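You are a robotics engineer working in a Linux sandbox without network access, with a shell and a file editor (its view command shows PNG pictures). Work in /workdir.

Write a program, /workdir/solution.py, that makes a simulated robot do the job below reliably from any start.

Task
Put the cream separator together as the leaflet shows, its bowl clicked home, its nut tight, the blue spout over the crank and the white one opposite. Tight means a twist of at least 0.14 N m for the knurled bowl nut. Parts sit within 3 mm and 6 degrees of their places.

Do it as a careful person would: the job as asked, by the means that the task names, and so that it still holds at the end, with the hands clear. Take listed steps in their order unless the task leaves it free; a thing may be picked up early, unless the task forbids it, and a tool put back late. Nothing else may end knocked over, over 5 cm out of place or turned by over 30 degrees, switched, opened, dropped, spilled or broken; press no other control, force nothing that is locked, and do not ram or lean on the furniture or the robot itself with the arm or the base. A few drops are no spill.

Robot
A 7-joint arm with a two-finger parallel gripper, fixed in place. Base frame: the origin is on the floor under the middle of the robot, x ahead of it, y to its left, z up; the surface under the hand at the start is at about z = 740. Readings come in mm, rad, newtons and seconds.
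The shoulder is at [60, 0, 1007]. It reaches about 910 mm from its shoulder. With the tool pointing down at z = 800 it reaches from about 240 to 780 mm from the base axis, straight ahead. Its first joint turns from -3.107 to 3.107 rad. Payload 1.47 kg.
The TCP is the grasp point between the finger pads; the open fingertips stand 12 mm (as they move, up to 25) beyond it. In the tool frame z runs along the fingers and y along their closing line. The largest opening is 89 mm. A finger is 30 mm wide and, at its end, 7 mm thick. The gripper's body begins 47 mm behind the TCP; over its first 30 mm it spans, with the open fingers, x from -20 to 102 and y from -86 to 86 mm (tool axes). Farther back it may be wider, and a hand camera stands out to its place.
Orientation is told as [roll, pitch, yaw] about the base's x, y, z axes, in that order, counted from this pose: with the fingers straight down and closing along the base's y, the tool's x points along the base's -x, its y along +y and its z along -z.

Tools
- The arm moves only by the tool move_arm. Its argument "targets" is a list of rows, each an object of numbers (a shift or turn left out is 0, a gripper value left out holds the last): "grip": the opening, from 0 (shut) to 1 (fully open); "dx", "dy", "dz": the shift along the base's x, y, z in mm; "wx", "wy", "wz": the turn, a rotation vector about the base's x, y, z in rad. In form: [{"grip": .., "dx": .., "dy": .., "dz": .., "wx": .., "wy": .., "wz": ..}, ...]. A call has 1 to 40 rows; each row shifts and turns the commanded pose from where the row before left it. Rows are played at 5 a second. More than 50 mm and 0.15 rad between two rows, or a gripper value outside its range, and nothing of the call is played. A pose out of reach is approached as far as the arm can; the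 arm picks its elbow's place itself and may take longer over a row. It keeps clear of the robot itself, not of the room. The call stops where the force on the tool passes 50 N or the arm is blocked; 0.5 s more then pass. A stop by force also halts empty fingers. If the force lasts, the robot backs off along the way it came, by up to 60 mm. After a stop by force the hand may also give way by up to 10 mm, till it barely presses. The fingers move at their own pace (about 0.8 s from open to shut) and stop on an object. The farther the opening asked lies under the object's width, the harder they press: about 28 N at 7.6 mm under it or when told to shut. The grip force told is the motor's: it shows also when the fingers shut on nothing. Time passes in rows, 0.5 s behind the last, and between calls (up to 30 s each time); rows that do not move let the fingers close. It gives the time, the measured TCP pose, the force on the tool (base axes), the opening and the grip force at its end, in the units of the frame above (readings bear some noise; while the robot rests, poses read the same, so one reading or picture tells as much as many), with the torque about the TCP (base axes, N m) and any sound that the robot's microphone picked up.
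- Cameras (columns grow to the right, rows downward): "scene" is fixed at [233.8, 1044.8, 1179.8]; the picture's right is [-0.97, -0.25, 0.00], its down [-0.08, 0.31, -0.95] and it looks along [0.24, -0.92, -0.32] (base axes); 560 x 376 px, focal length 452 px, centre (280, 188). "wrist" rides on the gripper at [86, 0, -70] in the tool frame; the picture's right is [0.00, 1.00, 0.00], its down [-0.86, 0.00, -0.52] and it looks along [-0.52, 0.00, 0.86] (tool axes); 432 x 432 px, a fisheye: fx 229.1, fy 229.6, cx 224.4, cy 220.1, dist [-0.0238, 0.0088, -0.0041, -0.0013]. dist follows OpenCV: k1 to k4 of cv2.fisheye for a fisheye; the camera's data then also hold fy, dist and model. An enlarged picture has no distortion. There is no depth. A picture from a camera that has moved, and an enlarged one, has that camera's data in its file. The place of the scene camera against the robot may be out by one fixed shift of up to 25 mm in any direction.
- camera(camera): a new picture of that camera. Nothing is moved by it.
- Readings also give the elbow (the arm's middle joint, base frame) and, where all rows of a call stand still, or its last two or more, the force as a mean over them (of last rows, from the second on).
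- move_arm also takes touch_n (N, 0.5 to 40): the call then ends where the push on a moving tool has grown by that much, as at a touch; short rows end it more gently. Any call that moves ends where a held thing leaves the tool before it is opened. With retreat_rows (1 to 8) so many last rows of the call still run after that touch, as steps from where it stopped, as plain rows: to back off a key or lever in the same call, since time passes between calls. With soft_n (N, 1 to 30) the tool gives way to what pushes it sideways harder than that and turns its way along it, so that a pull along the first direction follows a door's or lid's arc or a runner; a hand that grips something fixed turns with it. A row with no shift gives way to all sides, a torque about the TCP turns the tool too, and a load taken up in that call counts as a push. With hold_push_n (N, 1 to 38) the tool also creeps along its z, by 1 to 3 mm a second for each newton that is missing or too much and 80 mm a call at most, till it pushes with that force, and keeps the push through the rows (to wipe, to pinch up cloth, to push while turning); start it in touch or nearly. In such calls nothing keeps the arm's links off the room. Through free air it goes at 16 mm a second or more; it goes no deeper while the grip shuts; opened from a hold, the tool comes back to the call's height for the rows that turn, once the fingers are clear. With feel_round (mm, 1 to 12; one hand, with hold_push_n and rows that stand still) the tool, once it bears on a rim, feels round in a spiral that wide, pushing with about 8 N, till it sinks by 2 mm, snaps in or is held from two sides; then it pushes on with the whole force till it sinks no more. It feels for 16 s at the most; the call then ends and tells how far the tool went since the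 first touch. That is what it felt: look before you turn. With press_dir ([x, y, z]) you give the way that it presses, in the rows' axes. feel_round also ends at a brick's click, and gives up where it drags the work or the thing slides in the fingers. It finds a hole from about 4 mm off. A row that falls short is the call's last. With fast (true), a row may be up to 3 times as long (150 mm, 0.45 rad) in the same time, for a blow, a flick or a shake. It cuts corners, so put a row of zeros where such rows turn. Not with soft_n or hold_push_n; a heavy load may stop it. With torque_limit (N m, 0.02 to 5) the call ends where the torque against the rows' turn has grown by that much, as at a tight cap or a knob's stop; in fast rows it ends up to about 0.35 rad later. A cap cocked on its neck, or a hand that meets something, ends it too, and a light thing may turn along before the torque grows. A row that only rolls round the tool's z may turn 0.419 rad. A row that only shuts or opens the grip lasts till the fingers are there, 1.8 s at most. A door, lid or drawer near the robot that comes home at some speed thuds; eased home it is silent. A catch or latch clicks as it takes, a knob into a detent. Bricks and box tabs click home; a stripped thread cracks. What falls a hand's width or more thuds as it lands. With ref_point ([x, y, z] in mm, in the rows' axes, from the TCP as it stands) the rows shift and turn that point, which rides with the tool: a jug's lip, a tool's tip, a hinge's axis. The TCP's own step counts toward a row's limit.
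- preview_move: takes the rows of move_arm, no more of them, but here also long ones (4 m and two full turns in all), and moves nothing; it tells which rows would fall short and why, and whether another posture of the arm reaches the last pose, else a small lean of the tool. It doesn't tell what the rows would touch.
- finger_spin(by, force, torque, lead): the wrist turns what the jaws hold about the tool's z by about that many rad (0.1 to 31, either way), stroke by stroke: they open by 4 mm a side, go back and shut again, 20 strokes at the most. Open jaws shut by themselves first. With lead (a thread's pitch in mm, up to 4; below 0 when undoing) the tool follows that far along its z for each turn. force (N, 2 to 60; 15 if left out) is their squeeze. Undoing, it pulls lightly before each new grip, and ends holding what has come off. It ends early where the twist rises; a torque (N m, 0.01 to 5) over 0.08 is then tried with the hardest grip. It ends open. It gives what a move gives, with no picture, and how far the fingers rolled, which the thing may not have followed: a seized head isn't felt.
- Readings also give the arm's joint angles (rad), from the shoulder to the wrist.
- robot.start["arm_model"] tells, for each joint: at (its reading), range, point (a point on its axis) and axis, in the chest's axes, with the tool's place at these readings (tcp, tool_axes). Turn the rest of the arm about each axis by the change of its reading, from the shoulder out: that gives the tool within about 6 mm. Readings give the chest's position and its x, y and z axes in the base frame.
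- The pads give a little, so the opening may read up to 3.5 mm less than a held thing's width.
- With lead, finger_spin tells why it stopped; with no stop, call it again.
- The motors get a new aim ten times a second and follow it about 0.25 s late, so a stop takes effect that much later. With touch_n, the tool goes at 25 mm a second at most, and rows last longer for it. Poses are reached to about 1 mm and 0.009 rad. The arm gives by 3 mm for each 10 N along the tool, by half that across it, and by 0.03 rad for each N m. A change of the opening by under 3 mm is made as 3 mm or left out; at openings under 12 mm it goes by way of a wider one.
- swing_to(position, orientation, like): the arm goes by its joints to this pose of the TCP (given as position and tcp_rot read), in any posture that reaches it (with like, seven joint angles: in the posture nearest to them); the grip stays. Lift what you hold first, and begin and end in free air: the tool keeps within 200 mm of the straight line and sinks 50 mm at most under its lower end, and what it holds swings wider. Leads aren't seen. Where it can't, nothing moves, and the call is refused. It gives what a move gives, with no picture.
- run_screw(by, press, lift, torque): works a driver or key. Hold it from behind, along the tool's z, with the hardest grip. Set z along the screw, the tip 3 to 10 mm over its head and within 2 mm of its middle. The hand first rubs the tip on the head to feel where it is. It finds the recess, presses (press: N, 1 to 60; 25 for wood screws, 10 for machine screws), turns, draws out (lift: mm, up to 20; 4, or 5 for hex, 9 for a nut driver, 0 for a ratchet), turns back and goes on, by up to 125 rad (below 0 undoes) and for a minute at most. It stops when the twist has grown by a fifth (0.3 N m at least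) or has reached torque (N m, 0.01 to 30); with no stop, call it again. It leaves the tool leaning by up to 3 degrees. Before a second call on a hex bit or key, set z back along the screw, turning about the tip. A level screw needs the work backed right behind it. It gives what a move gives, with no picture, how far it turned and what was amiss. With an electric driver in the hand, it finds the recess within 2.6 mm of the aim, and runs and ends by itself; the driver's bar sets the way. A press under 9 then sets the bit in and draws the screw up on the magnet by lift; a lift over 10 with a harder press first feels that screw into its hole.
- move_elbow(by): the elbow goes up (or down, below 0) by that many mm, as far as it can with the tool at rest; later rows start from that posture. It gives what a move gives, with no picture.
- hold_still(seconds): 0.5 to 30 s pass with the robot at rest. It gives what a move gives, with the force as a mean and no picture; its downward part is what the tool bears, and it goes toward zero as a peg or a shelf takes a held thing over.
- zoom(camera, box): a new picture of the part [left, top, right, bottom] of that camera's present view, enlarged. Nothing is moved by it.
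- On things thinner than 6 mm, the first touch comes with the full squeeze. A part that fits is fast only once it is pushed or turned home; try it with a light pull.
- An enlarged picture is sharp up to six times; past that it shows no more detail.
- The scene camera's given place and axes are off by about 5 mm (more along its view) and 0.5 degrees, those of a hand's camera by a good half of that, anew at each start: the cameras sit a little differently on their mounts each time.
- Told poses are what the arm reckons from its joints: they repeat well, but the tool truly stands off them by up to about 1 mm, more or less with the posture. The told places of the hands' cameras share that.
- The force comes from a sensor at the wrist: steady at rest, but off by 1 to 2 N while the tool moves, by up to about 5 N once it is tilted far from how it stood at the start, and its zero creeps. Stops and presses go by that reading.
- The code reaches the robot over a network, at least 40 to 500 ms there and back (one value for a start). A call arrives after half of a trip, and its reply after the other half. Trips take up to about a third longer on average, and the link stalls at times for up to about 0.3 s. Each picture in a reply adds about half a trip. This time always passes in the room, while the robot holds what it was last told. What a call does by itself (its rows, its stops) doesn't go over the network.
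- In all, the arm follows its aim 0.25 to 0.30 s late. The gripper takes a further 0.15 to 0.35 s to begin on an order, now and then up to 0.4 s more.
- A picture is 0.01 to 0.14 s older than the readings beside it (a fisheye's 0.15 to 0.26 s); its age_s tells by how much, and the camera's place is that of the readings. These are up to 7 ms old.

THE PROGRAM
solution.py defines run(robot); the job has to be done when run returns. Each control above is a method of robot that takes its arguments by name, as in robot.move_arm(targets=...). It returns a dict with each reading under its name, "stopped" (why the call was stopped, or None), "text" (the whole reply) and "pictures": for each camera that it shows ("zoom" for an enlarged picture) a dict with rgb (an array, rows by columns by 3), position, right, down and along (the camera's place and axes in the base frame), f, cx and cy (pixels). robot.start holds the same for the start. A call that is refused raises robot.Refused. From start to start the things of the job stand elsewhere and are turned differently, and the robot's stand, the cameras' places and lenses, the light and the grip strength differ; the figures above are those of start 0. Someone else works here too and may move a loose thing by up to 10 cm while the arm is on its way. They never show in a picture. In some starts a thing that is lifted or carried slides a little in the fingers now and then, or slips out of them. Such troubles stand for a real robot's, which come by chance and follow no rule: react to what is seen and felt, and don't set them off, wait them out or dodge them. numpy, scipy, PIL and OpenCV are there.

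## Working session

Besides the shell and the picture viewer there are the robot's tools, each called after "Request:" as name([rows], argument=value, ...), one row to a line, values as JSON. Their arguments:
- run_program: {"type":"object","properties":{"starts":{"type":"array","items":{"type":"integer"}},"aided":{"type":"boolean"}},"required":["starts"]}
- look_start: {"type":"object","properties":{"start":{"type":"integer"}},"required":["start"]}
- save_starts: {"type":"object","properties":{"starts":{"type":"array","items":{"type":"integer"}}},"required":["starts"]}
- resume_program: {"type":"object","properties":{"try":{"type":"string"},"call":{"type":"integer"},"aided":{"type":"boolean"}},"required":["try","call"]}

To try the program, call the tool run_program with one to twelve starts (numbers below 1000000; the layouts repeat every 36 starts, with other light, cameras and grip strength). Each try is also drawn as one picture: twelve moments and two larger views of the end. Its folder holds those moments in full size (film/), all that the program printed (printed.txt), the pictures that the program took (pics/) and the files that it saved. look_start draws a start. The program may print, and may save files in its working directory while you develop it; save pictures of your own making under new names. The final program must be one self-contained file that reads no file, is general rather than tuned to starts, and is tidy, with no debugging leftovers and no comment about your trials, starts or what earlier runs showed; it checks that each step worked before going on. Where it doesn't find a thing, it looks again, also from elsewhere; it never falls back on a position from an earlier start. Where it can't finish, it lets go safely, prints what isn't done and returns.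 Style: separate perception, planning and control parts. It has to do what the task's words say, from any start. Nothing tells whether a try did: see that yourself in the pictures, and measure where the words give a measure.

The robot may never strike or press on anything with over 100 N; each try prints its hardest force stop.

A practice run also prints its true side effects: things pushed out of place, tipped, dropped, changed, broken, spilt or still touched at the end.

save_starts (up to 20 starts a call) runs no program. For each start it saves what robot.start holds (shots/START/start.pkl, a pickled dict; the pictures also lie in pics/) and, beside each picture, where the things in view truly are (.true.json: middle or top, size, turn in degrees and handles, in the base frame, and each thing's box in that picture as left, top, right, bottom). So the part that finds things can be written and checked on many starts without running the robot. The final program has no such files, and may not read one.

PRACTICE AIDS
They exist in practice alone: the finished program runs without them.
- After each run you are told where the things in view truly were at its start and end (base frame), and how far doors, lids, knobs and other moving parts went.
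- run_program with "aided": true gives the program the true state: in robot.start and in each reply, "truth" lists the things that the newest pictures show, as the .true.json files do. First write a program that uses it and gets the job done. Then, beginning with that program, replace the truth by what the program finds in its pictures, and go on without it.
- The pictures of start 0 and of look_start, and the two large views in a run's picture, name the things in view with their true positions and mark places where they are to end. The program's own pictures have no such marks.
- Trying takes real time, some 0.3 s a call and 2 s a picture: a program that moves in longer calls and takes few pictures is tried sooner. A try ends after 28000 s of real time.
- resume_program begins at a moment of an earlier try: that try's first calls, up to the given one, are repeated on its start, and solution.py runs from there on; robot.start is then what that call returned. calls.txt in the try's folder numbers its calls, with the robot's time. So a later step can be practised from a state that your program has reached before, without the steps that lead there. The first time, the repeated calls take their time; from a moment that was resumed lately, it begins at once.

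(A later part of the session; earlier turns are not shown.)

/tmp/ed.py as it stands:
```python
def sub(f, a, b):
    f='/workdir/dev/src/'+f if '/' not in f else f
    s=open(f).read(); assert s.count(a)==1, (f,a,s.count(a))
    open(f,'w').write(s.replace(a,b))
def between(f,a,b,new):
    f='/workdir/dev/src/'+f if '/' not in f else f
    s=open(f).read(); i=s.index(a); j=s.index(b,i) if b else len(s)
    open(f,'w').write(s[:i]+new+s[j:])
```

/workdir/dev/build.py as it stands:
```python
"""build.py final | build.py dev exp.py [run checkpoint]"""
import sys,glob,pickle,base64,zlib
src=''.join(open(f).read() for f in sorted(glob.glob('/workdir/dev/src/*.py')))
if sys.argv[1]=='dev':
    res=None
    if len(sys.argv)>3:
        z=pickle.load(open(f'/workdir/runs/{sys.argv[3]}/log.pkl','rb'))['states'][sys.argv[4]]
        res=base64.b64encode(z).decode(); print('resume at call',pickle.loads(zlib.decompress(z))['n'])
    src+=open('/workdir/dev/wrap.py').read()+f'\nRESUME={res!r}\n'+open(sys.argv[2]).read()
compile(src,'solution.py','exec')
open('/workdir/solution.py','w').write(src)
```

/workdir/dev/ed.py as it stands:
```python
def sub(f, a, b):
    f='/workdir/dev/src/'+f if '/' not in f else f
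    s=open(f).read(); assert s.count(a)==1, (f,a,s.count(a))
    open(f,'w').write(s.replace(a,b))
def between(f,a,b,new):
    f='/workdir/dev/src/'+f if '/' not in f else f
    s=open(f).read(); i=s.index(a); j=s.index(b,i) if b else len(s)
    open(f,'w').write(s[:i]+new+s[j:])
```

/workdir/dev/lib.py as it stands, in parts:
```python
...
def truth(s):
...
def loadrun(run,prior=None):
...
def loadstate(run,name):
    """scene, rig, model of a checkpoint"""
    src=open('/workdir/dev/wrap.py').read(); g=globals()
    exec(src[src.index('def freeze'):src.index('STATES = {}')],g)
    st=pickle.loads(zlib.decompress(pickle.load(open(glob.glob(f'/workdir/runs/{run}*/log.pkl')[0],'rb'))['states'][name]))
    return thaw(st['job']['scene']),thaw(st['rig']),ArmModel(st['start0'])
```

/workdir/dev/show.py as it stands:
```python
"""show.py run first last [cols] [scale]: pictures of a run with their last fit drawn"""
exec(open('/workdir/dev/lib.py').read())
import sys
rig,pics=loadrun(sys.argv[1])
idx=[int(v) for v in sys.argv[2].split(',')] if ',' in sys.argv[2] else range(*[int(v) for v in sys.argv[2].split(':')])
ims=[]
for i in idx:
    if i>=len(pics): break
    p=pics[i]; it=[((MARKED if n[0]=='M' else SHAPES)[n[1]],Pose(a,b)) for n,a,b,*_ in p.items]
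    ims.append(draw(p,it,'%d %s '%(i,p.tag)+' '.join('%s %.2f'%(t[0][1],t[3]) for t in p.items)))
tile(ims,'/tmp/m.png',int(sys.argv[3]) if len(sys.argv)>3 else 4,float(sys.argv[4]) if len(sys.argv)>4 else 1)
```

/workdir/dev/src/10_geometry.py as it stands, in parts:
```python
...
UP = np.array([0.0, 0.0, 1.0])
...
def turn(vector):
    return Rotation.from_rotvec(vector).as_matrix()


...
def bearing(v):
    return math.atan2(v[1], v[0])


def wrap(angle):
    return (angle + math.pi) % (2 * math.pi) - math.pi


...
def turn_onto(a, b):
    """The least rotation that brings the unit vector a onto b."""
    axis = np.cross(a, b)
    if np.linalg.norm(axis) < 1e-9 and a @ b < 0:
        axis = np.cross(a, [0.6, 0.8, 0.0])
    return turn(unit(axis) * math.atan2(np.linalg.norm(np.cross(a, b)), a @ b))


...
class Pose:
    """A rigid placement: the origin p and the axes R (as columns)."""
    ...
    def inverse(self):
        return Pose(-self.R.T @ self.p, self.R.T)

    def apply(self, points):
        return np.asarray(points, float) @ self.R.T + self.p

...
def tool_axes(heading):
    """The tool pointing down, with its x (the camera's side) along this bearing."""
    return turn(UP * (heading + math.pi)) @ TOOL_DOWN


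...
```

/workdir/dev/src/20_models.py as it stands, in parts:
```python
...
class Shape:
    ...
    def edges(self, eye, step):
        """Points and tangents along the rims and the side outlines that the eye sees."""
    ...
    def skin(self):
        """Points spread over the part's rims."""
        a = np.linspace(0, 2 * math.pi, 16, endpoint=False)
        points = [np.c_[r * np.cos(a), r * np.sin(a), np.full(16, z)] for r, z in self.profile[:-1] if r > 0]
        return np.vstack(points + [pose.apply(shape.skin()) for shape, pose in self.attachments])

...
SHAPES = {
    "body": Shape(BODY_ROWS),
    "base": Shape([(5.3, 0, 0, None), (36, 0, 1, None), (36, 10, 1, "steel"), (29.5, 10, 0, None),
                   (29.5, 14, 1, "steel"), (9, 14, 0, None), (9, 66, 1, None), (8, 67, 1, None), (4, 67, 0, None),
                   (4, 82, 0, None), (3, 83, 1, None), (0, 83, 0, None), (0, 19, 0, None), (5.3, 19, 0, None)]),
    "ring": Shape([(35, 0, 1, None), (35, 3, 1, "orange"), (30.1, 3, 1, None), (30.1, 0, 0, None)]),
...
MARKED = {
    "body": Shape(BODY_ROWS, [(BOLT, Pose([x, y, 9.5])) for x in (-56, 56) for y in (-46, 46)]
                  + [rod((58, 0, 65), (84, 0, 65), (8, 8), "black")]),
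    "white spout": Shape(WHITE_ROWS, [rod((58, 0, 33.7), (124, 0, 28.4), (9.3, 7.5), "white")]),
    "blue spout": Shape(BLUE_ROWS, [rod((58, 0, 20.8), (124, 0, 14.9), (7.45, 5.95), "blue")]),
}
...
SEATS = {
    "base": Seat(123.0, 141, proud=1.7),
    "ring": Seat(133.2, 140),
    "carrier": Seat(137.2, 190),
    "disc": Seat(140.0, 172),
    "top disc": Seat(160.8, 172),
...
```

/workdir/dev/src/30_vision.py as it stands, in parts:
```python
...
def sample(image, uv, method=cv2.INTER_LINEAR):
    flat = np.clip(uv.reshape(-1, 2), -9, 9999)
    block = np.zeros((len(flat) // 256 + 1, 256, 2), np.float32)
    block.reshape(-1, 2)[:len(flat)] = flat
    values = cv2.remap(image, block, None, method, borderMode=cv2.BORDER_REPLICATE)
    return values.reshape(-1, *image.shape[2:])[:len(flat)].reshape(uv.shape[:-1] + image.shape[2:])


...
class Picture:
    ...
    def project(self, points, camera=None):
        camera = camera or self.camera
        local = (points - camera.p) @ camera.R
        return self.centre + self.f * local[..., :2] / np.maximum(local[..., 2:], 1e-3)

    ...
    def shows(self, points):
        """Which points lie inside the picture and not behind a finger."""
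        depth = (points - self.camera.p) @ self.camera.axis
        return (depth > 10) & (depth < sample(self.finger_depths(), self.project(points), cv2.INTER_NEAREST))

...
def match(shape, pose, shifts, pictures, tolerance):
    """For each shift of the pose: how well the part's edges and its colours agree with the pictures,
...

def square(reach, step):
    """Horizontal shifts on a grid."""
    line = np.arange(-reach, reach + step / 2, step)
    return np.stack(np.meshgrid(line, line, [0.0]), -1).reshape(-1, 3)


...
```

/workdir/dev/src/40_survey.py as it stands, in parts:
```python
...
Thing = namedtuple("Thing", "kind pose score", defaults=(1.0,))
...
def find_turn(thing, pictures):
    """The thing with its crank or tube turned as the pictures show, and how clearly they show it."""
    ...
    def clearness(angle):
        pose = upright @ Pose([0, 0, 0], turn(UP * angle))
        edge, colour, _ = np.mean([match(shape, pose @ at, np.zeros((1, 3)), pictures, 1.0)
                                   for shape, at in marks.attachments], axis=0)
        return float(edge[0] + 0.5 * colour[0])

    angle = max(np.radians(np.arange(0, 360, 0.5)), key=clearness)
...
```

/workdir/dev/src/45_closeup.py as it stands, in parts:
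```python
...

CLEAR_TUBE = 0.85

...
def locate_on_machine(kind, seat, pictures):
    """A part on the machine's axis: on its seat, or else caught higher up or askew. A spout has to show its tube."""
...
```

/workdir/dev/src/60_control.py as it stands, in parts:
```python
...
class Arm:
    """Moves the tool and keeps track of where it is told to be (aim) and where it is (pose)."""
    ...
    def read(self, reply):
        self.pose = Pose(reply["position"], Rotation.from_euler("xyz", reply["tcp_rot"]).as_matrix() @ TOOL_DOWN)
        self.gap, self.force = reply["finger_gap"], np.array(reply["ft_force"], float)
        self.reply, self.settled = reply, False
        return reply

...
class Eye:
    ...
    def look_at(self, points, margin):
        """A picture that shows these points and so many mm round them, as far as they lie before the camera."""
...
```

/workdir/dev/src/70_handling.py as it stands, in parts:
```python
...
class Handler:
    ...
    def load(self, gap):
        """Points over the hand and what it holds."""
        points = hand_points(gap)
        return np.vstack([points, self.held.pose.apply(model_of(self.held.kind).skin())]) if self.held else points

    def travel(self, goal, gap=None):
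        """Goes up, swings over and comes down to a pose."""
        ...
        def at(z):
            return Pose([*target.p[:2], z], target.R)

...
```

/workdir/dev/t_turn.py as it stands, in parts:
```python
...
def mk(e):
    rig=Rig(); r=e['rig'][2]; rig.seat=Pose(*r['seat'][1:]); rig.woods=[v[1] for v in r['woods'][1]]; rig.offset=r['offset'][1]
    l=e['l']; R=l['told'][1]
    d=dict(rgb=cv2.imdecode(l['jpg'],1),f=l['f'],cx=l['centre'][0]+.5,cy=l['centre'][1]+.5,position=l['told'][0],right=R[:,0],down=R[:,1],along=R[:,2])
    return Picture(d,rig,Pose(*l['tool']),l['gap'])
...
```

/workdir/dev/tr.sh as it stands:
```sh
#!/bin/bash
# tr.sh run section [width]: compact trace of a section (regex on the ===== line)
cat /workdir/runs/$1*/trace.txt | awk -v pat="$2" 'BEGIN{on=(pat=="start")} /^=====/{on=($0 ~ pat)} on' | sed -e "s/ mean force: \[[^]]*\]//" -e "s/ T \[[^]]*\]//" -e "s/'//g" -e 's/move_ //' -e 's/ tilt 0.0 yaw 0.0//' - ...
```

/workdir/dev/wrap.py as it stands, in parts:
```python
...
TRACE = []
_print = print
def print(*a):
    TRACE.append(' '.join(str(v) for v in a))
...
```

```bash
cd /workdir; cat > dev/t_turn2.py <<'EOF'
__name__='x'
exec(open('/workdir/dev/t_turn.py').read())
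def curves(thing,pictures):
    marks, upright = MARKED[thing.kind], Pose(thing.pose.p, turn_onto(UP, thing.pose.axis))
    out=[]
    for angle in np.radians(np.arange(0,360,0.5)):
        pose = upright @ Pose([0, 0, 0], turn(UP * angle)); shape,at=marks.attachments[0]; at=pose@at
        edge, colour, cnt = match(shape, at, np.zeros((1, 3)), pictures, 1.0)
        p=pictures[0]; loc,_=shape.edges(at.inverse().apply(p.camera.p),3.0)
        if len(loc)==0: out.append([edge[0],colour[0],0,0,0,0,0]); continue
        a,b=at.apply(loc*[0.75,0.75,1]),at.apply(loc*[1.25,1.25,1]); seen=p.shows(a)&p.shows(b)
        r=[]
        for nm in (shape.colours[1],'steel' if thing.kind[0]=='w' else 'blue'):
            im=p.colour(nm); r+=[(sample(im,p.project(a))*seen).mean(),(sample(im,p.project(b))*seen).mean()]
        out.append([edge[0],colour[0],*r,seen.mean()])
    return np.array(out)
R=[]
for e in S:
    p=mk(e); onm=e['p'][2]>850 and e['p'][2]<910 and p.gap>8
    if e['ty'] is not None or onm:
        ref=e['ty'] if e['ty'] is not None else (90 if e['kind'][0]=='w' else -90)
        R.append((e['run'],e['i'],e['kind'],onm,ref,curves(Thing(e['kind'],Pose(e['p'],e['R'])),[p])))
pickle.dump(R,open('/tmp/turncurves.pkl','wb'))
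EOF
time python3 dev/t_turn2.py; cat > /tmp/a.py <<'EOF'
import pickle,numpy as np
R=pickle.load(open('/tmp/turncurves.pkl','rb'))
V={'old':lambda c:c[:,0]+.5*c[:,1],'A':lambda c:c[:,0]+.5*c[:,1]+.5*(c[:,2]-c[:,3]),'B':lambda c:c[:,0]+(c[:,2]-c[:,3]),'C':lambda c:c[:,0]+(c[:,4]-c[:,5]),'D':lambda c:c[:,0]+.5*c[:,1]+(c[:,4]-c[:,5])}
for run,i,k,onm,ref,c in R:
    s='';bad=False
    for n,f in V.items():
        v=f(c);j=v.argmax();err=(j*.5-ref+180)%360-180
        far=np.abs((np.arange(720)*.5-j*.5+180)%360-180)>2.4
        s+=' %s %6.1f %.2f/%.2f'%(n,err,v[j],v[far].max()); bad|=abs(err)>2
    jr=int(ref*2)%720
    if c[jr,6]>0.25 and (bad or onm): print(run,i,k[0],'M' if onm else 't','seen %.1f'%c[jr,6],s)
EOF
python3 /tmp/a.py
```

```text
040_start4 127 w M seen 1.0  old   -0.5 1.39/0.64 A   -0.5 1.88/0.66 B   -0.5 1.91/0.40 C   -0.5 1.91/0.51 D   -0.5 2.37/0.69
040_start4 136 b M seen 1.0  old    0.0 1.05/0.72 A   -0.5 1.25/0.71 B   -0.5 1.39/0.61 C   -0.5 1.39/0.61 D   -0.5 1.53/0.71
040_start6 132 w M seen 1.0  old   -0.5 1.33/0.60 A   -0.5 1.81/0.60 B   -0.5 1.86/0.31 C   -0.5 1.86/0.31 D   -0.5 2.30/0.62
040_start6 140 b M seen 0.8  old    0.0 1.15/0.64 A    0.0 1.38/0.58 B    0.5 1.44/0.57 C    0.5 1.44/0.57 D    0.5 1.63/0.78
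041_start1 127 w M seen 0.9  old   -4.0 1.32/0.91 A   -4.0 1.78/0.91 B   -3.5 1.79/0.56 C   -3.5 1.79/0.56 D   -4.0 2.24/0.99
041_start1 129 b t seen 0.3  old   -2.5 0.42/0.39 A   -2.5 0.44/0.42 B   -2.5 0.47/0.43 C   -2.5 0.47/0.43 D   -2.5 0.47/0.45
041_start1 133 b M seen 1.0  old    0.0 1.10/0.76 A    0.0 1.47/0.70 B    0.0 1.62/0.44 C    0.0 1.62/0.44 D    0.0 1.84/0.73
041_start5 128 w M seen 0.9  old    1.5 1.18/0.98 A    2.0 1.49/1.21 B    2.5 1.56/0.92 C    2.5 1.57/0.91 D    2.0 1.82/1.43
041_start5 136 b M seen 1.0  old   -1.0 1.16/0.61 A   -1.0 1.40/0.56 B   -1.0 1.49/0.45 C   -1.0 1.49/0.45 D   -1.0 1.65/0.66
041_start7 119 w M seen 1.0  old   -0.5 1.15/0.92 A   -0.5 1.62/0.94 B   -0.5 1.71/0.68 C   -0.5 1.71/0.68 D   -0.5 2.09/0.96
041_start7 125 b M seen 1.0  old    0.0 1.20/0.91 A    0.0 1.45/1.02 B    0.0 1.45/0.81 C    0.0 1.45/0.81 D    0.0 1.70/1.12
041_start8 130 w M seen 0.8  old    1.5 1.28/0.82 A    1.5 1.64/0.88 B    1.5 1.55/0.45 C    1.5 1.49/0.48 D    1.5 1.93/0.91
041_start8 142 b M seen 1.0  old   -0.5 1.01/0.50 A   -0.5 1.25/0.60 B   -0.5 1.36/0.42 C   -0.5 1.36/0.42 D   -0.5 1.50/0.71
041_start9 136 w M seen 0.8  old    7.0 1.10/1.08 A    7.0 1.45/1.21 B    7.0 1.48/0.95 C    7.0 1.48/0.95 D    8.0 1.79/1.12
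041_start9 145 b M seen 0.7  old  -13.0 1.13/0.46 A  -13.0 1.41/0.52 B  -13.0 1.48/0.43 C  -13.0 1.48/0.43 D  -13.0 1.70/0.59
050_start2 186 w M seen 0.9  old    0.0 1.45/0.97 A    0.0 1.90/1.00 B    0.0 1.85/0.65 C    0.0 1.85/0.65 D    0.0 2.35/1.03
050_start2 194 b M seen 1.0  old    1.5 1.24/0.92 A    1.5 1.47/1.03 B    1.5 1.44/0.84 C    1.5 1.44/0.84 D    1.5 1.71/1.15
052_start10 148 w M seen 0.7  old   -1.0 1.29/0.78 A   -1.0 1.64/0.85 B   -1.0 1.48/0.50 C   -1.0 1.48/0.50 D   -1.0 1.98/0.83
052_start10 156 b M seen 1.0  old    0.0 0.98/0.48 A    0.0 1.26/0.53 B   -0.5 1.38/0.43 C   -0.5 1.38/0.43 D    0.0 1.54/0.62
052_start11 128 w M seen 1.0  old   -1.0 1.29/0.65 A   -1.0 1.77/0.64 B   -1.0 1.80/0.35 C   -1.0 1.80/0.35 D   -1.0 2.25/0.68
052_start11 135 b M seen 0.6  old    0.0 0.95/0.73 A    0.0 1.07/0.78 B    0.0 0.92/0.56 C    0.0 0.92/0.56 D    0.0 1.18/0.85
052_start2 126 w M seen 0.9  old    1.0 1.39/1.04 A    1.0 1.86/1.10 B    1.0 1.88/0.77 C    1.0 1.88/0.77 D    1.0 2.32/1.17
052_start2 134 b M seen 1.0  old    2.0 1.20/1.02 A    2.5 1.43/1.18 B    2.5 1.42/0.99 C    2.5 1.42/0.99 D    2.5 1.68/1.30
052_start3 122 w M seen 1.0  old   -0.5 1.35/0.49 A   -0.5 1.82/0.49 B   -0.5 1.85/0.28 C   -0.5 1.85/0.29 D   -0.5 2.30/0.49
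052_start3 130 b M seen 1.0  old    0.5 0.99/0.48 A    0.5 1.16/0.54 B    0.5 1.25/0.38 C    0.5 1.25/0.38 D    0.5 1.32/0.61
052_start9 121 w M seen 0.7  old    3.0 1.14/1.12 A    2.5 1.35/1.34 B    0.0 1.27/1.19 C    0.0 1.32/1.19 D    2.0 1.62/1.43
052_start9 122 w M seen 1.0  old    0.0 1.11/0.84 A    0.5 1.57/0.92 B    0.5 1.63/0.69 C    0.5 1.65/0.66 D    0.5 2.07/0.96
052_start9 123 w M seen 1.0  old    0.5 1.17/0.76 A    0.5 1.67/0.80 B    0.5 1.75/0.44 C    0.5 1.73/0.44 D    0.5 2.15/0.84
052_start9 131 b M seen 0.9  old   -0.5 1.04/0.58 A   -0.5 1.26/0.62 B   -0.5 1.35/0.52 C   -0.5 1.35/0.52 D   -0.5 1.48/0.66
056_start0 124 w M seen 1.0  old    0.5 1.19/0.76 A    0.5 1.67/0.77 B    0.5 1.75/0.52 C    0.5 1.75/0.52 D    0.5 2.15/0.79
056_start0 132 b M seen 0.7  old   -4.5 1.05/1.02 A   -0.5 1.16/1.11 B   -0.5 1.02/0.88 C   -0.5 1.02/0.88 D   -0.5 1.30/1.18
056_start0 133 b M seen 1.0  old   -1.0 0.88/0.32 A   -1.0 1.09/0.42 B   -1.0 1.06/0.28 C   -1.0 1.06/0.28 D   -1.0 1.30/0.52
056_start0 134 b M seen 1.0  old   -0.5 0.89/0.58 A   -0.5 1.07/0.66 B   -0.5 1.06/0.55 C   -0.5 1.06/0.55 D   -0.5 1.26/0.76
056_start0 135 b M seen 1.0  old   -0.5 1.08/0.90 A   -0.5 1.36/0.99 B   -0.5 1.44/0.83 C   -0.5 1.44/0.83 D   -0.5 1.64/1.10
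056_start12 116 w M seen 0.9  old   -1.0 1.41/0.81 A   -1.0 1.85/0.87 B   -0.5 1.80/0.54 C   -0.5 1.80/0.54 D   -1.0 2.28/0.94
056_start12 125 b M seen 1.0  old    0.5 1.11/0.72 A    0.5 1.37/0.71 B    0.5 1.44/0.60 C    0.5 1.44/0.60 D    0.5 1.62/0.81
056_start13 118 w M seen 0.8  old    0.5 1.27/1.15 A    0.5 1.48/1.36 B    1.0 1.38/1.17 C    1.0 1.40/1.17 D    0.5 1.72/1.61
056_start13 125 b M seen 0.9  old   -2.0 1.21/0.60 A   -1.5 1.59/0.56 B   -1.5 1.75/0.46 C   -1.5 1.75/0.46 D   -1.5 1.98/0.64
056_start14 126 w M seen 1.0  old   -0.5 1.36/0.68 A   -0.5 1.83/0.69 B   -0.5 1.83/0.40 C   -0.5 1.83/0.43 D   -0.5 2.31/0.71
056_start14 133 b M seen 1.0  old   -1.0 1.08/0.44 A   -1.0 1.38/0.55 B   -1.0 1.49/0.33 C   -1.0 1.49/0.33 D   -1.0 1.68/0.65
056_start15 117 w t seen 0.8  old   -3.5 1.10/1.01 A   -0.5 1.19/1.11 B   -0.5 1.11/0.98 C   -0.5 1.11/0.99 D   -0.5 1.36/1.30
056_start15 126 w M seen 0.8  old    3.0 1.17/1.09 A    3.0 1.44/1.18 B    3.5 1.41/0.92 C    3.5 1.41/0.92 D    3.5 1.73/1.26
056_start15 127 w M seen 1.0  old    3.0 1.12/1.05 A    3.0 1.56/1.14 B    3.5 1.64/0.87 C    3.5 1.64/0.87 D    3.5 2.03/1.17
056_start15 128 w M seen 1.0  old    3.5 1.17/0.60 A    3.5 1.67/0.63 B    3.5 1.83/0.29 C    3.5 1.83/0.30 D    3.5 2.17/0.66
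056_start15 129 w M seen 1.0  old    3.0 1.14/1.13 A    3.0 1.62/1.13 B    3.0 1.73/0.84 C    3.0 1.73/0.84 D    3.0 2.10/1.14
056_start15 130 w M seen 1.0  old    2.5 1.16/1.03 A    2.5 1.56/1.11 B    2.5 1.61/0.93 C    2.5 1.61/0.93 D    3.0 1.99/1.12
056_start15 134 w M seen 1.0  old    5.0 1.13/1.10 A    1.0 1.54/1.13 B    1.0 1.68/0.83 C    1.0 1.68/0.83 D    1.0 2.03/1.13
056_start15 135 w M seen 1.0  old    1.0 1.12/1.02 A    1.0 1.57/1.09 B    1.5 1.65/0.83 C    1.5 1.65/0.81 D    1.0 2.04/1.20
056_start15 136 w M seen 1.0  old    1.0 1.16/0.72 A    1.0 1.66/0.80 B    1.0 1.78/0.54 C    1.0 1.78/0.54 D    1.0 2.16/0.88
056_start15 144 b M seen 1.0  old    0.0 1.05/0.91 A    0.0 1.29/0.99 B    0.0 1.33/0.85 C    0.0 1.33/0.85 D    0.0 1.53/1.08
056_start16 126 w M seen 0.8  old   -0.5 1.42/0.96 A   -0.5 1.83/1.02 B    0.0 1.75/0.61 C    0.0 1.75/0.61 D   -0.5 2.24/1.08
056_start16 128 b t seen 1.0  old   80.0 0.53/0.52 A   71.0 0.57/0.56 B  -64.5 0.41/0.37 C  -64.5 0.41/0.37 D   71.0 0.61/0.60
056_start16 137 b M seen 1.0  old   -1.5 1.14/0.88 A   -1.5 1.38/0.77 B   -1.5 1.43/0.61 C   -1.5 1.43/0.61 D   -1.5 1.63/0.83
real	1m28.658s
user	1m28.558s
sys	0m0.247s
```

```bash
cd /workdir; cat > /tmp/p.py <<'EOF'
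exec(open('/workdir/dev/ed.py').read())
sub('30_vision.py','''def square(reach, step):''','''def contrast(shape, pose, pictures):
    """How much more the colour of a plain part shows just inside its outline than just outside it."""
    step, count = 0.0, 0.0
    for picture in pictures:
        if picture.shows(pose.apply([[0, 0, 0], [0, 0, shape.height]])).any():
            points, _ = shape.edges(pose.inverse().apply(picture.camera.p), 3.0)
            sides = np.array([pose.apply(points * [scale, scale, 1]) for scale in (0.75, 1.25)])
            inside, outside = sample(picture.colour(max(filter(None, shape.colours))), picture.project(sides))
            share = picture.shows(sides).all(0) / max(len(points), 1)
            step, count = step + (inside - outside) @ share, count + share.sum()
    return step / max(count, 0.8)


def square(reach, step):''')
sub('40_survey.py','''        edge, colour, _ = np.mean([match(shape, pose @ at, np.zeros((1, 3)), pictures, 1.0)
                                   for shape, at in marks.attachments], axis=0)
        return float(edge[0] + 0.5 * colour[0])
''','''        return float(np.mean([match(shape, pose @ at, np.zeros((1, 3)), pictures, 1.0)[0][0]
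                              + contrast(shape, pose @ at, pictures) for shape, at in marks.attachments]))
''')
sub('45_closeup.py','CLEAR_TUBE = 0.85','CLEAR_TUBE = 0.8')
EOF
python3 /tmp/p.py; time python3 dev/t_turn.py | awk '{print $1,$2,$3,$6,$8}' | sort -k5 -n | column -c 200
cat > /tmp/b.py <<'EOF'
exec(open('/workdir/dev/lib.py').read())
for run in ['056_start12','056_start13','056_start14','056_start15','056_start16','056_start0','052_start2','052_start3','052_start9','052_start10','052_start11']:
    rig,pics=loadrun(run); sc,_,_=loadstate(run,'ready'); t0=time.time()
    b,c=find_turn(sc.body,pics[:11]); s='%s body old %.1f new %.1f %.2f t%.0f'%(run,math.degrees(bearing(sc.body.pose.R[:,0])),math.degrees(bearing(b.pose.R[:,0])),c,time.time()-t0)
    T={n:t for n,c,t in truth(int(run.split('start')[1])) if 'spout' in n}
    for t in sc.loose:
        if 'spout' in t.kind:
            b,c=find_turn(t,pics[:11]); ty=math.radians(T[t.kind]['yaw']+180*(t.kind[0]=='w'))
            s+=' | %s old %.1f new %.1f %.2f'%(t.kind[0],math.degrees(wrap(bearing(t.pose.R[:,0])-ty)),math.degrees(wrap(bearing(b.pose.R[:,0])-ty)),c)
    print(s)
EOF
python3 /tmp/b.py
```

```text
056_start12 body old -90.0 new -90.0 0.52 t9 | w old -0.5 new -0.5 1.52 | b old -0.5 new -0.5 1.08
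056_start13 body old -90.5 new -90.5 0.44 t8 | w old 0.0 new 0.0 1.70 | b old 0.5 new 0.5 1.02
056_start14 body old -90.5 new -90.5 0.66 t9 | b old 0.5 new 1.0 1.03 | w old 0.5 new 0.5 1.64
056_start15 body old -90.0 new -90.0 0.57 t10 | b old 0.5 new 0.0 0.85 | w old 0.0 new 0.0 1.46
056_start16 body old -90.5 new -90.5 0.59 t9 | w old -1.0 new -1.5 1.62 | b old 0.5 new -0.0 1.03
056_start0 body old -89.5 new -89.5 0.50 t9 | w old 0.0 new 0.0 1.51 | b old 0.0 new 0.0 0.93
052_start2 body old -90.0 new -90.0 0.63 t9 | b old -1.0 new -1.0 0.94 | w old -0.5 new -1.0 1.37
052_start3 body old -90.0 new -90.0 0.71 t11 | w old 0.0 new 0.0 1.76 | b old -0.5 new 0.0 0.92
052_start9 body old -90.0 new -90.0 0.56 t9 | w old 0.5 new 0.5 1.58 | b old 0.0 new 0.0 1.15
052_start10 body old -90.0 new -90.0 0.63 t10 | w old -0.5 new -1.0 1.48 | b old 0.5 new 0.5 1.04
052_start11 body old -90.0 new -90.0 0.60 t11 | w old 0.0 new 0.0 1.71 | b old 0.0 new 0.0 1.06bash: column: command not found

real	0m53.439s
user	0m53.173s
sys	0m0.135s
```

```bash
cd /workdir; python3 dev/t_turn.py | awk '{print $8,$3,$6}' | sort -n | tr '\n' ';'; echo; dev/tr.sh 056_start16 ' ring' 170 | grep -v "^ #.*swing"
```

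```text
  ;0.07 blue -53.5;0.10 white 57.0;0.12 blue -6.0;0.13 blue -19.5;0.15 blue -20.0;0.15 blue 97.5;0.15 blue 98.0;0.15 white 28.5;0.17 blue 60.0;0.17 white 73.0;0.17 white 73.0;0.18 white 73.0;0.19 white 59.5;0.21 white -55.0;0.23 white 116.5;0.24 blue -0.5;0.41 blue -64.5;0.48 blue -2.5;0.55 white 47.0;0.72 blue 0.0;0.72 blue 0.0;0.72 blue 0.0;0.78 blue 1.0;0.97 blue 0.5;0.98 blue 0.5;0.99 blue 0.5;1.00 blue -1.5;1.00 white 0.0;1.01 blue 0.5;1.02 blue 0.0;1.05 white -1.5;1.09 blue -0.5;1.10 blue 0.0;1.13 blue -0.5;1.13 blue -0.5;1.13 white -0.5;1.14 blue 0.0;1.15 blue 0.0;1.16 blue 0.0;1.19 blue 0.5;1.20 blue -0.5;1.20 blue -0.5;1.21 blue -0.5;1.21 white 1.0;1.22 blue 0.5;1.23 white 0.0;1.24 blue 0.0;1.24 white 0.0;1.26 white 0.0;1.28 white 0.5;1.32 white -0.5;1.34 white 0.0;1.36 blue -0.0;1.37 blue -0.0;1.37 white 0.0;1.37 white 0.5;1.43 white 0.0;1.44 blue -0.0;1.44 white 0.0;1.44 white 0.0;1.49 blue -0.0;1.49 white 0.0;1.50 white 0.0;1.58 blue -0.0;1.58 white 0.5;1.68 white 0.0;1.69 white 0.0;1.70 blue 0.0;1.70 white -1.0;1.71 white 0.5;1.74 blue 0.0;1.77 white 0.0;1.78 white 0.0;1.78 white 0.5;1.81 white 0.0;1.81 white 0.5;1.82 blue 0.5;1.83 white 0.0;1.85 white 0.0;1.85 white 0.0;1.86 blue -0.5;1.86 white 0.0;1.88 blue -1.0;1.89 white 0.0;1.91 blue -1.0;1.91 white 0.0;1.93 blue 1.0;1.94 blue 0.0;
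===== 1 ring
GRASP ring Grasp heading 0.32 (out 0.57) tip 0.00 side 0
 #75 {d: [0.0, 0.0, 0.0], g: 84.0} t135 [422.1, 233.8, 995.2] F [0.4, -0.2, -0.3] gap 84.3 0.1
 #76 {d: [0.0, 0.0, -166.9]} t137 [421.7, 233.5, 828.0] F [0.3, 0.0, 0.1] gap 84.3 0.1 
p25 SEE ring [421.62 233.95 752.  ] moved [-0.38 -0.05  0.  ] share 0.84
RIB 40
GRASP ring Grasp heading 6.20 (out 0.57) tip 0.00 side 0
 #78 {d: [0.0, 0.0, 166.8]} t140 [421.6, 234.0, 995.7] F [0.4, 0.1, 0.2] gap 84.3 0.1 
 #80 {d: [0.0, 0.0, -166.8]} t143 [421.4, 234.5, 828.4] F [-0.3, -0.3, -0.2] gap 84.3 0.1 
p26 SEE ring [421.54 234.06 752.  ] moved [-0.08  0.11  0.  ] share 0.86
 #82 {d: [-0.1, 0.1, -43.0]} t144 [422.4, 234.3, 785.1] F [0.2, -0.3, 0.0] gap 84.3 0.1 
 #83 {touch_n: 4, d: [0.0, 0.0, -18.0]} t146 [421.7, 233.8, 767.0] F [0.1, 0.0, -0.1] gap 84.3 0.2 
p27 SEE ring [421.61 234.   752.  ] moved [ 0.06 -0.06  0.  ] share 0.83
 #85 {d: [0.0, 0.0, 0.0], g: 66.0} t148 [421.7, 233.8, 767.4] F [0.0, -0.2, 0.2] gap 70.0 8.2
 #86 {d: [0.2, 2.4, 3.5]} t149 [422.4, 236.5, 770.8] F [0.0, -0.3, -0.9] gap 70.0 8.5 
 #87 {d: [1.4, 15.4, 0.0]} t150 [422.9, 252.3, 770.5] F [-0.3, -0.1, -0.6] gap 68.2 4.3 
 #88 {d: [0.0, 0.0, 0.0], g: 80.0} t152 [422.9, 252.3, 770.4] F [-0.3, -0.1, -0.6] gap 80.1 0.1
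 #89 {d: [0.0, 0.0, 40.0]} t152 [423.3, 252.5, 811.0] F [-0.2, -0.1, -0.1] gap 80.1 0.0 
p28 TIPPED [422.73 249.01 750.53] tilt 17.0 yaw 0.0 moved [ 1.13 15.01 -1.47] share 0.97
GRASP ring Grasp heading 0.00 (out 0.60) tip 0.00 side -1
 #91 {d: [0.0, 0.0, 192.3]} t155 [422.5, 251.8, 1002.7] F [0.1, 0.4, -1.1] gap 80.1 0.0 
 #93 {d: [0.0, 0.0, 0.0], g: 16.5} t158 [423.0, 212.7, 1000.6] F [0.2, 0.2, -0.2] gap 16.4 0.0
 #94 {d: [0.0, 0.0, -159.7]} t160 [422.9, 212.7, 842.3] F [0.5, -0.2, 0.4] gap 16.4 0.1 
p29 SEE ring [422.9  248.53 750.88] tilt 17.0 yaw 0.0 moved [ 0.17 -0.48  0.35] share 0.97
 #96 {d: [0.2, 3.5, -42.5]} t161 [423.4, 216.6, 798.5] F [0.1, 0.4, -0.2] gap 16.4 0.1 
 #97 {touch_n: 4, d: [-0.0, 1.7, -18.1]} t163 [422.7, 218.3, 780.7] F [0.1, 0.3, 0.0] gap 16.4 0.1 
p30 SEE ring [422.77 248.37 750.91] tilt 16.9 yaw 0.0 moved [-0.13 -0.15  0.03] share 0.95
 #99 {d: [0.0, 0.0, 0.0], g: 0.0} t165 [422.9, 218.3, 781.0] F [0.1, 0.0, -0.1] gap 8.8 28.2
 #100 {touch_n: 15, d: [0.0, 0.0, 25.0]} t166 [423.0, 217.9, 806.0] F [-0.4, 0.3, -0.5] gap 8.8 27.2 
 #101 {d: [0.0, 0.0, 35.0]} t167 [422.7, 218.1, 840.7] F [-0.1, 0.1, -0.3] gap 8.8 27.5 
p31 HELD ring d [ 0.32 -0.88  0.15] w [ 0.12 -0.62  0.25] share 0.91 world [423.58 249.17 810.95] tilt 16.8 yaw -0.1
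 #103 {d: [0.0, 0.0, 180.7]} t170 [422.5, 217.3, 1021.6] F [0.2, 0.0, -0.3] gap 8.8 28.0 
 #105 {d: [0.0, 0.0, -24.0]} t172 [583.7, 15.4, 985.2] F [0.4, 0.1, 0.5] gap 8.8 27.8 
p32 HELD ring d [-0.05  0.06  0.01] w [-0.08 -0.1   0.04] share 0.90 world [580.51  51.99 961.39] tilt 5.2 yaw 5.1
 #107 {touch_n: 3, d: [0.0, 0.0, -74.2]} t177 [583.2, 15.2, 911.1] F [-0.1, 0.5, 0.2] gap 8.4 28.0 
p33 HELD ring d [ 0.21  0.07 -0.31] w [-0.12  0.08 -0.03] share 0.85 world [580.87  51.38 887.74] tilt 5.4 yaw 5.1
 #109 {d: [-0.5, -0.1, -0.7]} t178 [583.3, 15.2, 910.8] F [-0.1, 0.2, 0.0] gap 8.4 28.3 
p34 HELD ring d [ 0.04  0.01 -0.06] w [-0.07 -0.02  0.01] share 0.84 world [580.91  51.36 887.91] tilt 5.4 yaw 5.1
 #111 {d: [-0.5, -0.1, -0.9]} t180 [582.0, 14.6, 909.6] F [0.1, 0.3, 0.0] gap 8.4 28.2 
p35 HELD ring d [ 0.05  0.04 -0.07] w [ 0.03  0.08 -0.03] share 0.84 world [580.07  50.47 886.87] tilt 5.2 yaw 5.1
 #113 {d: [0.5, 0.9, 0.3]} t181 [583.0, 15.9, 909.9] F [-0.2, 0.3, 0.0] gap 8.4 28.2 
 #114 {touch_n: 2, d: [0.0, 0.0, -9.3]} t182 [582.5, 15.8, 899.9] F [0.0, 0.8, 0.3] gap 8.4 27.9 
 #115 {touch_n: 2, d: [0.1, -1.8, 0.0]} t183 [582.5, 13.3, 899.8] F [0.2, 0.7, 0.2] gap 8.4 28.3 
 #116 {d: [0.0, 0.0, 0.0], g: 14.1} t184 [583.5, 14.1, 899.9] F [0.1, 0.4, 0.0] gap 14.3 0.0
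 #117 {d: [1.5, -16.8, 53.6]} t186 [584.6, -3.0, 954.5] F [0.1, 0.2, -0.3] gap 14.3 0.0 
p36 ! OFF ring [-0.37  0.27  2.47] tilt 3.6 yaw 0.0 share 0.84
 #119 {d: [0.0, 0.0, 54.9]} t188 [583.7, -3.5, 1008.6] F [-0.1, 0.5, 0.0] gap 14.3 0.1 
 #121 {d: [0.0, 0.0, 0.0], g: 88.8} t192 [580.3, 49.6, 1021.5] F [-0.1, 0.1, -0.3] gap 88.9 0.2
p37  #123 swing {} t196 [580.3, 50.1, 1021.7] F [0.0, -0.3, -0.3] gap 88.9 0.2 
p38 ! OFF ring [-1.13  0.32  2.42] tilt 3.7 yaw 0.0 share 0.74
GRASP ring Grasp heading -0.30 (out 0.10) tip 0.60 side 0
 #126 {d: [0.0, 0.0, 0.0], g: 76.0} t202 [576.3, 52.4, 999.7] F [0.1, -0.5, -0.4] gap 75.9 0.2
 #127 {d: [0.0, 0.0, -46.2]} t203 [575.9, 52.3, 953.9] F [0.1, -0.7, 0.2] gap 75.9 0.0 
 #128 {d: [0.0, 0.0, -43.0]} t204 [576.8, 52.2, 910.4] F [0.6, -0.6, -0.2] gap 75.9 0.1 
 #129 {touch_n: 2, d: [0.0, 0.0, -14.1]} t206 [576.6, 52.5, 896.9] F [0.4, -0.7, -0.3] gap 75.9 0.1 
 #130 {touch_n: 2, d: [-1.4, -4.8, 0.0]} t207 [575.0, 47.1, 896.3] F [0.3, -0.2, -0.4] gap 75.9 0.1 
 #131 {d: [0.6, 1.9, 10.0]} t208 [574.8, 50.1, 906.3] F [0.2, -0.7, -0.8] gap 75.9 0.0 
 #132 {d: [0.0, 0.0, 50.0]} t209 [575.1, 49.3, 956.3] F [0.1, -0.7, -0.4] gap 75.9 0.1 
p39 ON ring [-1.15 -1.08  1.5 ] tilt 2.5 yaw -0.0 share 0.82
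 #134 hold_ {seconds: 0.5} t211 [575.4, 49.2, 956.3] F [0.3, -0.7, -0.5] gap 75.9 0.1
== checkpoint 1 call 134
```

```bash
cd /workdir; for s in 12 13 14 15 0; do echo "--- $s"; dev/tr.sh 056_start$s ' ring' 170 | grep -E "HELD|SLID|TIPPED|ON|OFF|touch_n: 2"; done
```

```text
--- 12
p26 TIPPED [394.87 137.42 750.67] tilt 16.8 yaw 0.3 moved [ 0.33 13.46 -1.33] share 0.94
p29 HELD ring d [-0.32 -0.9  -0.3 ] w [ 0.31 -0.08  0.03] share 0.91 world [395.04 137.12 810.68] tilt 16.3 yaw 0.4
p30 HELD ring d [0.01 0.05 0.03] w [ 0.01  0.04 -0.02] share 0.89 world [580.61 -49.47 961.72] tilt 5.0 yaw -8.6
p31 HELD ring d [ 0.25  0.11 -0.35] w [-0.05  0.2  -0.08] share 0.83 world [580.96 -50.24 887.35] tilt 5.1 yaw -8.6
p32 HELD ring d [ 0.04  0.08 -0.16] w [-0.07 -0.01  0.  ] share 0.84 world [580.65 -49.66 887.4 ] tilt 5.3 yaw -8.6
 #106 {touch_n: 2, d: [0.0, 0.0, -10.1]} t188 [577.5, -85.2, 901.0] F [-0.1, 0.0, 1.9] gap 8.8 27.7 
 #107 {touch_n: 2, d: [-0.2, -1.8, 0.0]} t190 [576.7, -86.4, 900.1] F [-0.2, 0.0, 0.8] gap 8.8 27.8 TOUCH
p33 ON ring [ 0.32 -0.13  0.24] tilt 0.6 yaw -0.0 share 0.82
--- 13
p28 TIPPED [311.4  196.95 750.11] tilt 16.8 yaw 1.9 moved [-12.55   4.63  -1.89] share 0.97
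p31 ! SLID ring d [-1.12 -1.82 -1.15] w [ 3.21  1.33 -0.54] share 0.91 world [309.8  196.7  811.51] tilt 13.6 yaw 1.7
p32 HELD ring d [ 0.13  0.13 -0.22] w [-0.2   0.07 -0.02] share 0.92 world [480.16 -47.91 962.03] tilt 5.5 yaw -75.9
p33 HELD ring d [ 0.07 -0.01 -0.09] w [0.05 0.07 0.03] share 0.86 world [480.34 -48.08 886.84] tilt 5.4 yaw -76.0
p34 HELD ring d [ 0.01  0.01 -0.01] w [ 0.01  0.04 -0.01] share 0.86 world [479.46 -48.84 887.14] tilt 5.0 yaw -76.0
p35 HELD ring d [ 0.03  0.01 -0.03] w [-0.01  0.01 -0.  ] share 0.87 world [480.38 -48.29 886.95] tilt 5.0 yaw -76.0
 #113 {touch_n: 2, d: [0.0, 0.0, -10.3]} t186 [476.7, -83.4, 904.3] F [-0.4, -0.6, 0.5] gap 8.4 27.9 TOUCH
 #114 {touch_n: 2, d: [-0.2, -1.8, 0.0]} t186 [476.4, -84.7, 904.2] F [-0.2, 0.1, 0.0] gap 8.4 27.5 
p36 ON ring [ 0.31 -0.67  1.32] tilt 0.2 yaw -0.0 share 0.82
--- 14
p27 TIPPED [416.6  312.29 750.48] tilt 17.0 yaw 1.2 moved [-15.01   7.85  -1.52] share 0.97
p30 ! SLID ring d [-1.3  -1.1  -1.02] w [ 3.29  0.78 -0.3 ] share 0.92 world [415.11 311.88 812.13] tilt 13.5 yaw 0.9
p31 HELD ring d [ 0.07  0.1  -0.15] w [-0.12  0.06 -0.02] share 0.93 world [580.23  50.36 962.86] tilt 5.3 yaw -58.4
p32 HELD ring d [ 0.1   0.01 -0.12] w [ 0.03  0.1  -0.04] share 0.86 world [580.74  50.52 887.26] tilt 5.3 yaw -58.4
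p33 HELD ring d [-0.   -0.   -0.01] w [-0.01 -0.01  0.  ] share 0.87 world [580.26  51.11 887.34] tilt 5.3 yaw -58.4
 #108 {touch_n: 2, d: [0.0, 0.0, -9.9]} t190 [584.4, 16.0, 904.8] F [-0.4, -0.4, 0.4] gap 8.5 27.8 TOUCH
 #109 {touch_n: 2, d: [0.2, -1.8, 0.0]} t191 [584.3, 14.5, 904.8] F [0.2, 0.2, 0.2] gap 8.5 27.6 
p34 ON ring [0.6  0.32 0.81] tilt 0.4 yaw -0.0 share 0.79
--- 15
p27 TIPPED [435.27 205.36 750.46] tilt 16.9 yaw 0.0 moved [-14.77  -0.36  -1.54] share 0.87
p30 HELD ring d [-0.66 -0.76 -0.66] w [ 1.04  0.29 -0.12] share 0.96 world [435.45 205.75 811.52] tilt 15.8 yaw 0.0
p31 HELD ring d [ 0.03  0.12 -0.12] w [-0.11  0.03 -0.01] share 0.95 world [629.47 -49.89 961.38] tilt 5.2 yaw -98.3
p32 HELD ring d [ 0.06  0.02 -0.08] w [-0.08  0.03 -0.01] share 0.90 world [629.69 -49.76 886.66] tilt 5.3 yaw -98.3
p33 HELD ring d [-0.01 -0.01  0.03] w [-0.01 -0.    0.  ] share 0.90 world [629.7  -49.74 886.73] tilt 5.3 yaw -98.3
p34 HELD ring d [-0. -0. -0.] w [-0.02 -0.02  0.01] share 0.90 world [629.92 -48.62 887.78] tilt 4.9 yaw -98.3
 #111 {touch_n: 2, d: [0.0, 0.0, -10.3]} t190 [626.5, -85.2, 901.6] F [-0.7, -0.4, 0.4] gap 8.9 27.4 TOUCH
 #112 {touch_n: 2, d: [-0.1, -1.8, 0.0]} t190 [625.9, -86.7, 901.6] F [-0.2, -0.2, -0.3] gap 8.9 27.6 
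p35 ON ring [ 0.66 -0.4   0.35] tilt 0.1 yaw -0.0 share 0.77
--- 0
p27 TIPPED [381.57 255.28 750.41] tilt 16.7 yaw 0.2 moved [-0.17 14.05 -1.59] share 0.97
p30 HELD ring d [-0.67  0.15 -0.08] w [ 0.35 -0.01  0.01] share 0.97 world [381.75 255.29 810.14] tilt 16.3 yaw 0.2
p31 HELD ring d [ 0.01  0.04 -0.02] w [-0.07 -0.02  0.01] share 0.96 world [530.43   2.22 960.8 ] tilt 5.3 yaw -2.5
p32 HELD ring d [-0.02 -0.02  0.03] w [-0.04  0.01 -0.  ] share 0.89 world [530.45   2.21 887.71] tilt 5.3 yaw -2.5
 #106 {touch_n: 2, d: [0.0, 0.0, -9.8]} t224 [530.6, -34.3, 901.7] F [-0.2, 0.0, 0.1] gap 8.7 28.3 
 #107 {touch_n: 2, d: [0.0, -1.8, 0.0]} t225 [531.1, -36.4, 901.8] F [-0.1, -0.1, -0.1] gap 8.7 28.1 
p33 ON ring [ 0.15  0.53 -0.16] tilt 0.5 yaw 0.0 share 0.80
```

```bash
cd /workdir; python3 dev/show.py 056_start16 35,36,37,38,39,45 3 1; dev/tr.sh 056_start16 ' (carrier|hood|nut)' 170 | grep -E "ON|OFF|finge"; cat > /tmp/e.py <<'EOF'
def experiment(job):
    seat=job.scene.machine @ Pose(UP*SEATS['ring'].home)
    for h in (-1.5,0,1.5):
        job.hand.travel(Pose([*seat.p[:2], 985], tool_axes(h)), Arm.OPENING)
        p=job.eye.look_at(seat.apply(SHAPES['ring'].skin()), 10)
        locate_on_machine('ring',seat,[p])
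    _print('\n'.join(l for l in TRACE if 'ring' in l))
EOF
python3 dev/build.py dev /tmp/e.py 056_start16 1
```

```text
p46 ON carrier [ 0.26 -0.13 -0.74] tilt 0.1 yaw 0.0 share 0.79
p112 ON hood [0.01 0.53 0.  ] tilt 0.3 yaw 0.0 share 0.88
p117 ON nut [-0.14 -0.29 -1.45] tilt 0.3 yaw 0.0 share 0.65
 #437 finge {by: 25, force: 15, torque: 0.25, lead: 1.25} t691 [580.5, 49.5, 966.6] F [0.5, 0.4, -0.2] gap 47.9 0.0 | fingers rolled: 18.5 | strokes: 7
 #438 finge {by: 25, force: 15, torque: 0.25, lead: 1.25} t753 [580.6, 50.0, 963.5] F [0.4, 0.5, -0.4] gap 47.9 0.0 | fingers rolled: 15.708 | strokes: 6
 #439 finge {by: 25, force: 15, torque: 0.25, lead: 1.25} t790 [580.5, 49.8, 962.5] F [0.7, 0.5, -0.2] gap 48.3 0.0 | fingers rolled: 4.311 | strokes: 4 | stopped: the tw
p118 ON nut [-0.01  0.28 -0.05] tilt 1.2 yaw -0.0 share 0.63
resume at call 134
```

View /tmp/m.png

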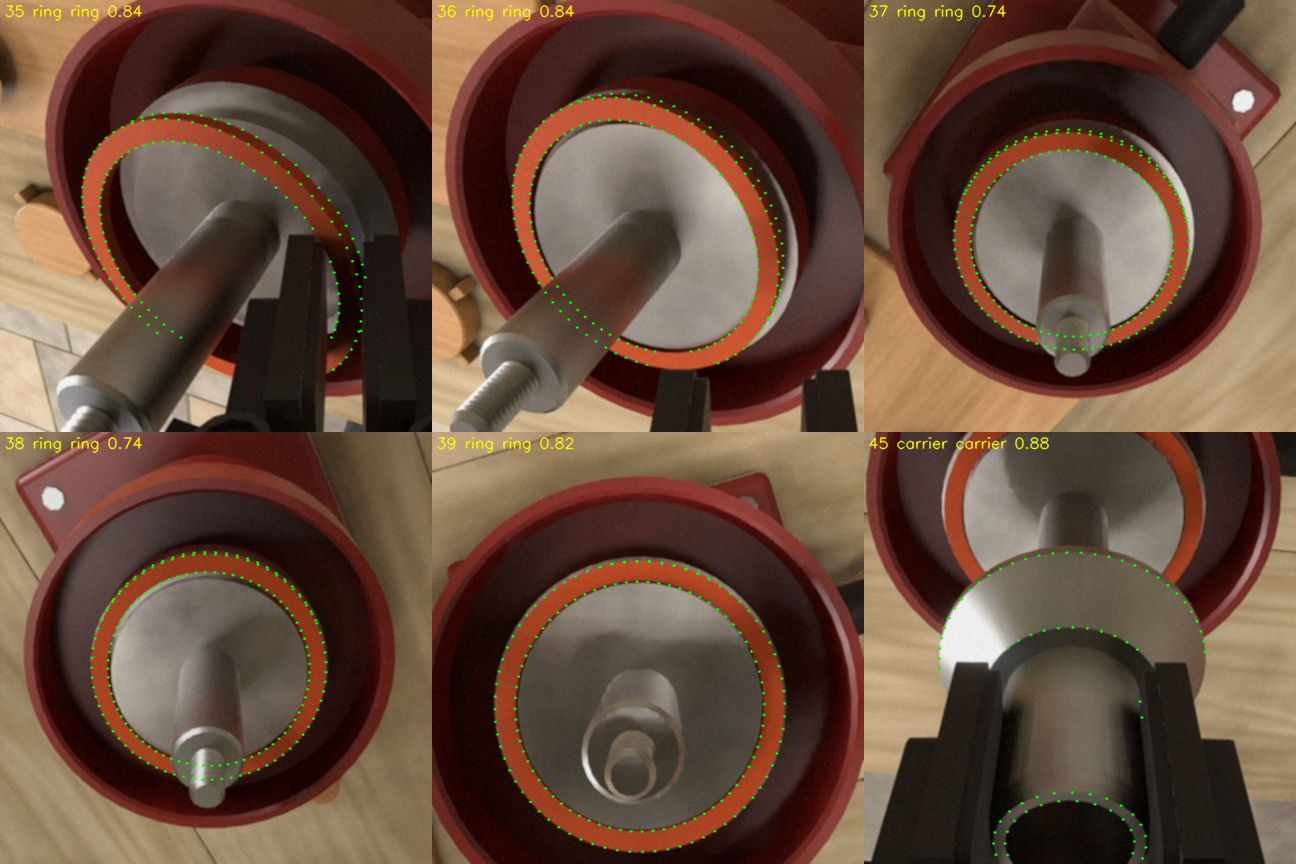

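Request:
resume_program(try="056_start16", call=134)

```text
start 16: the program ran to its end; ended at 227 s after 13 calls; force stops 0; side effects: none; picture: runs/057_start16/film.png
truly, at the start (base frame, mm): bowl ring middle [422.0, 234.0, 753.0], turned -93.0 degrees; disc carrier middle [365.0, 415.0, 762.0], turned 40.0 degrees; separator disc middle [534.0, 473.0, 771.0], turned -91.0 degrees; separator disc middle [533.0, 403.0, 771.0], turned -91.0 degrees; separator disc middle [532.0, 333.0, 771.0], turned -91.0 degrees; separator disc middle [531.0, 263.0, 771.0], turned -91.0 degrees; separator disc middle [618.0, 471.0, 771.0], turned -91.0 degrees; separator disc middle [617.0, 401.0, 771.0], turned -91.0 degrees; separator disc middle [616.0, 331.0, 771.0], turned -91.0 degrees; top disc middle [615.0, 261.0, 777.0], turned -91.0 degrees; bowl hood middle [425.0, 612.0, 768.0], turned 123.0 degrees; skim milk spout middle [476.0, -171.0, 764.0], turned -26.0 degrees; cream spout middle [470.0, -456.0, 756.0], turned -26.0 degrees; float chamber middle [717.0, -174.0, 763.0], turned 20.0 degrees; milk float middle [748.0, 35.0, 750.0], turned -152.0 degrees; milk tank middle [709.0, -434.0, 784.0], turned -151.0 degrees
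truly, at the end (base frame, mm): bowl ring middle [580.0, 50.0, 874.0], turned -90.0 degrees; disc carrier middle [365.0, 415.0, 762.0], turned 40.0 degrees; separator disc middle [534.0, 473.0, 771.0], turned -91.0 degrees; separator disc middle [533.0, 403.0, 771.0], turned -91.0 degrees; separator disc middle [532.0, 333.0, 771.0], turned -91.0 degrees; separator disc middle [531.0, 263.0, 771.0], turned -91.0 degrees; separator disc middle [618.0, 471.0, 771.0], turned -91.0 degrees; separator disc middle [617.0, 401.0, 771.0], turned -91.0 degrees; separator disc middle [616.0, 331.0, 771.0], turned -91.0 degrees; top disc middle [615.0, 261.0, 777.0], turned -91.0 degrees; bowl hood middle [425.0, 612.0, 768.0], turned 123.0 degrees; skim milk spout middle [476.0, -171.0, 764.0], turned -26.0 degrees; cream spout middle [470.0, -456.0, 756.0], turned -26.0 degrees; float chamber middle [717.0, -174.0, 763.0], turned 20.0 degrees; milk float middle [748.0, 35.0, 750.0], turned -152.0 degrees; milk tank middle [709.0, -434.0, 784.0], turned -151.0 degrees
ON ring [ 0.09 -0.04  0.16] tilt 0.1 yaw 0.0 share 0.82
ON ring [ 0.03 -0.43 -0.72] tilt 1.2 yaw 0.0 share 0.80
ON ring [-0.1  -0.09 -0.09] tilt 0.5 yaw -0.0 share 0.74
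```

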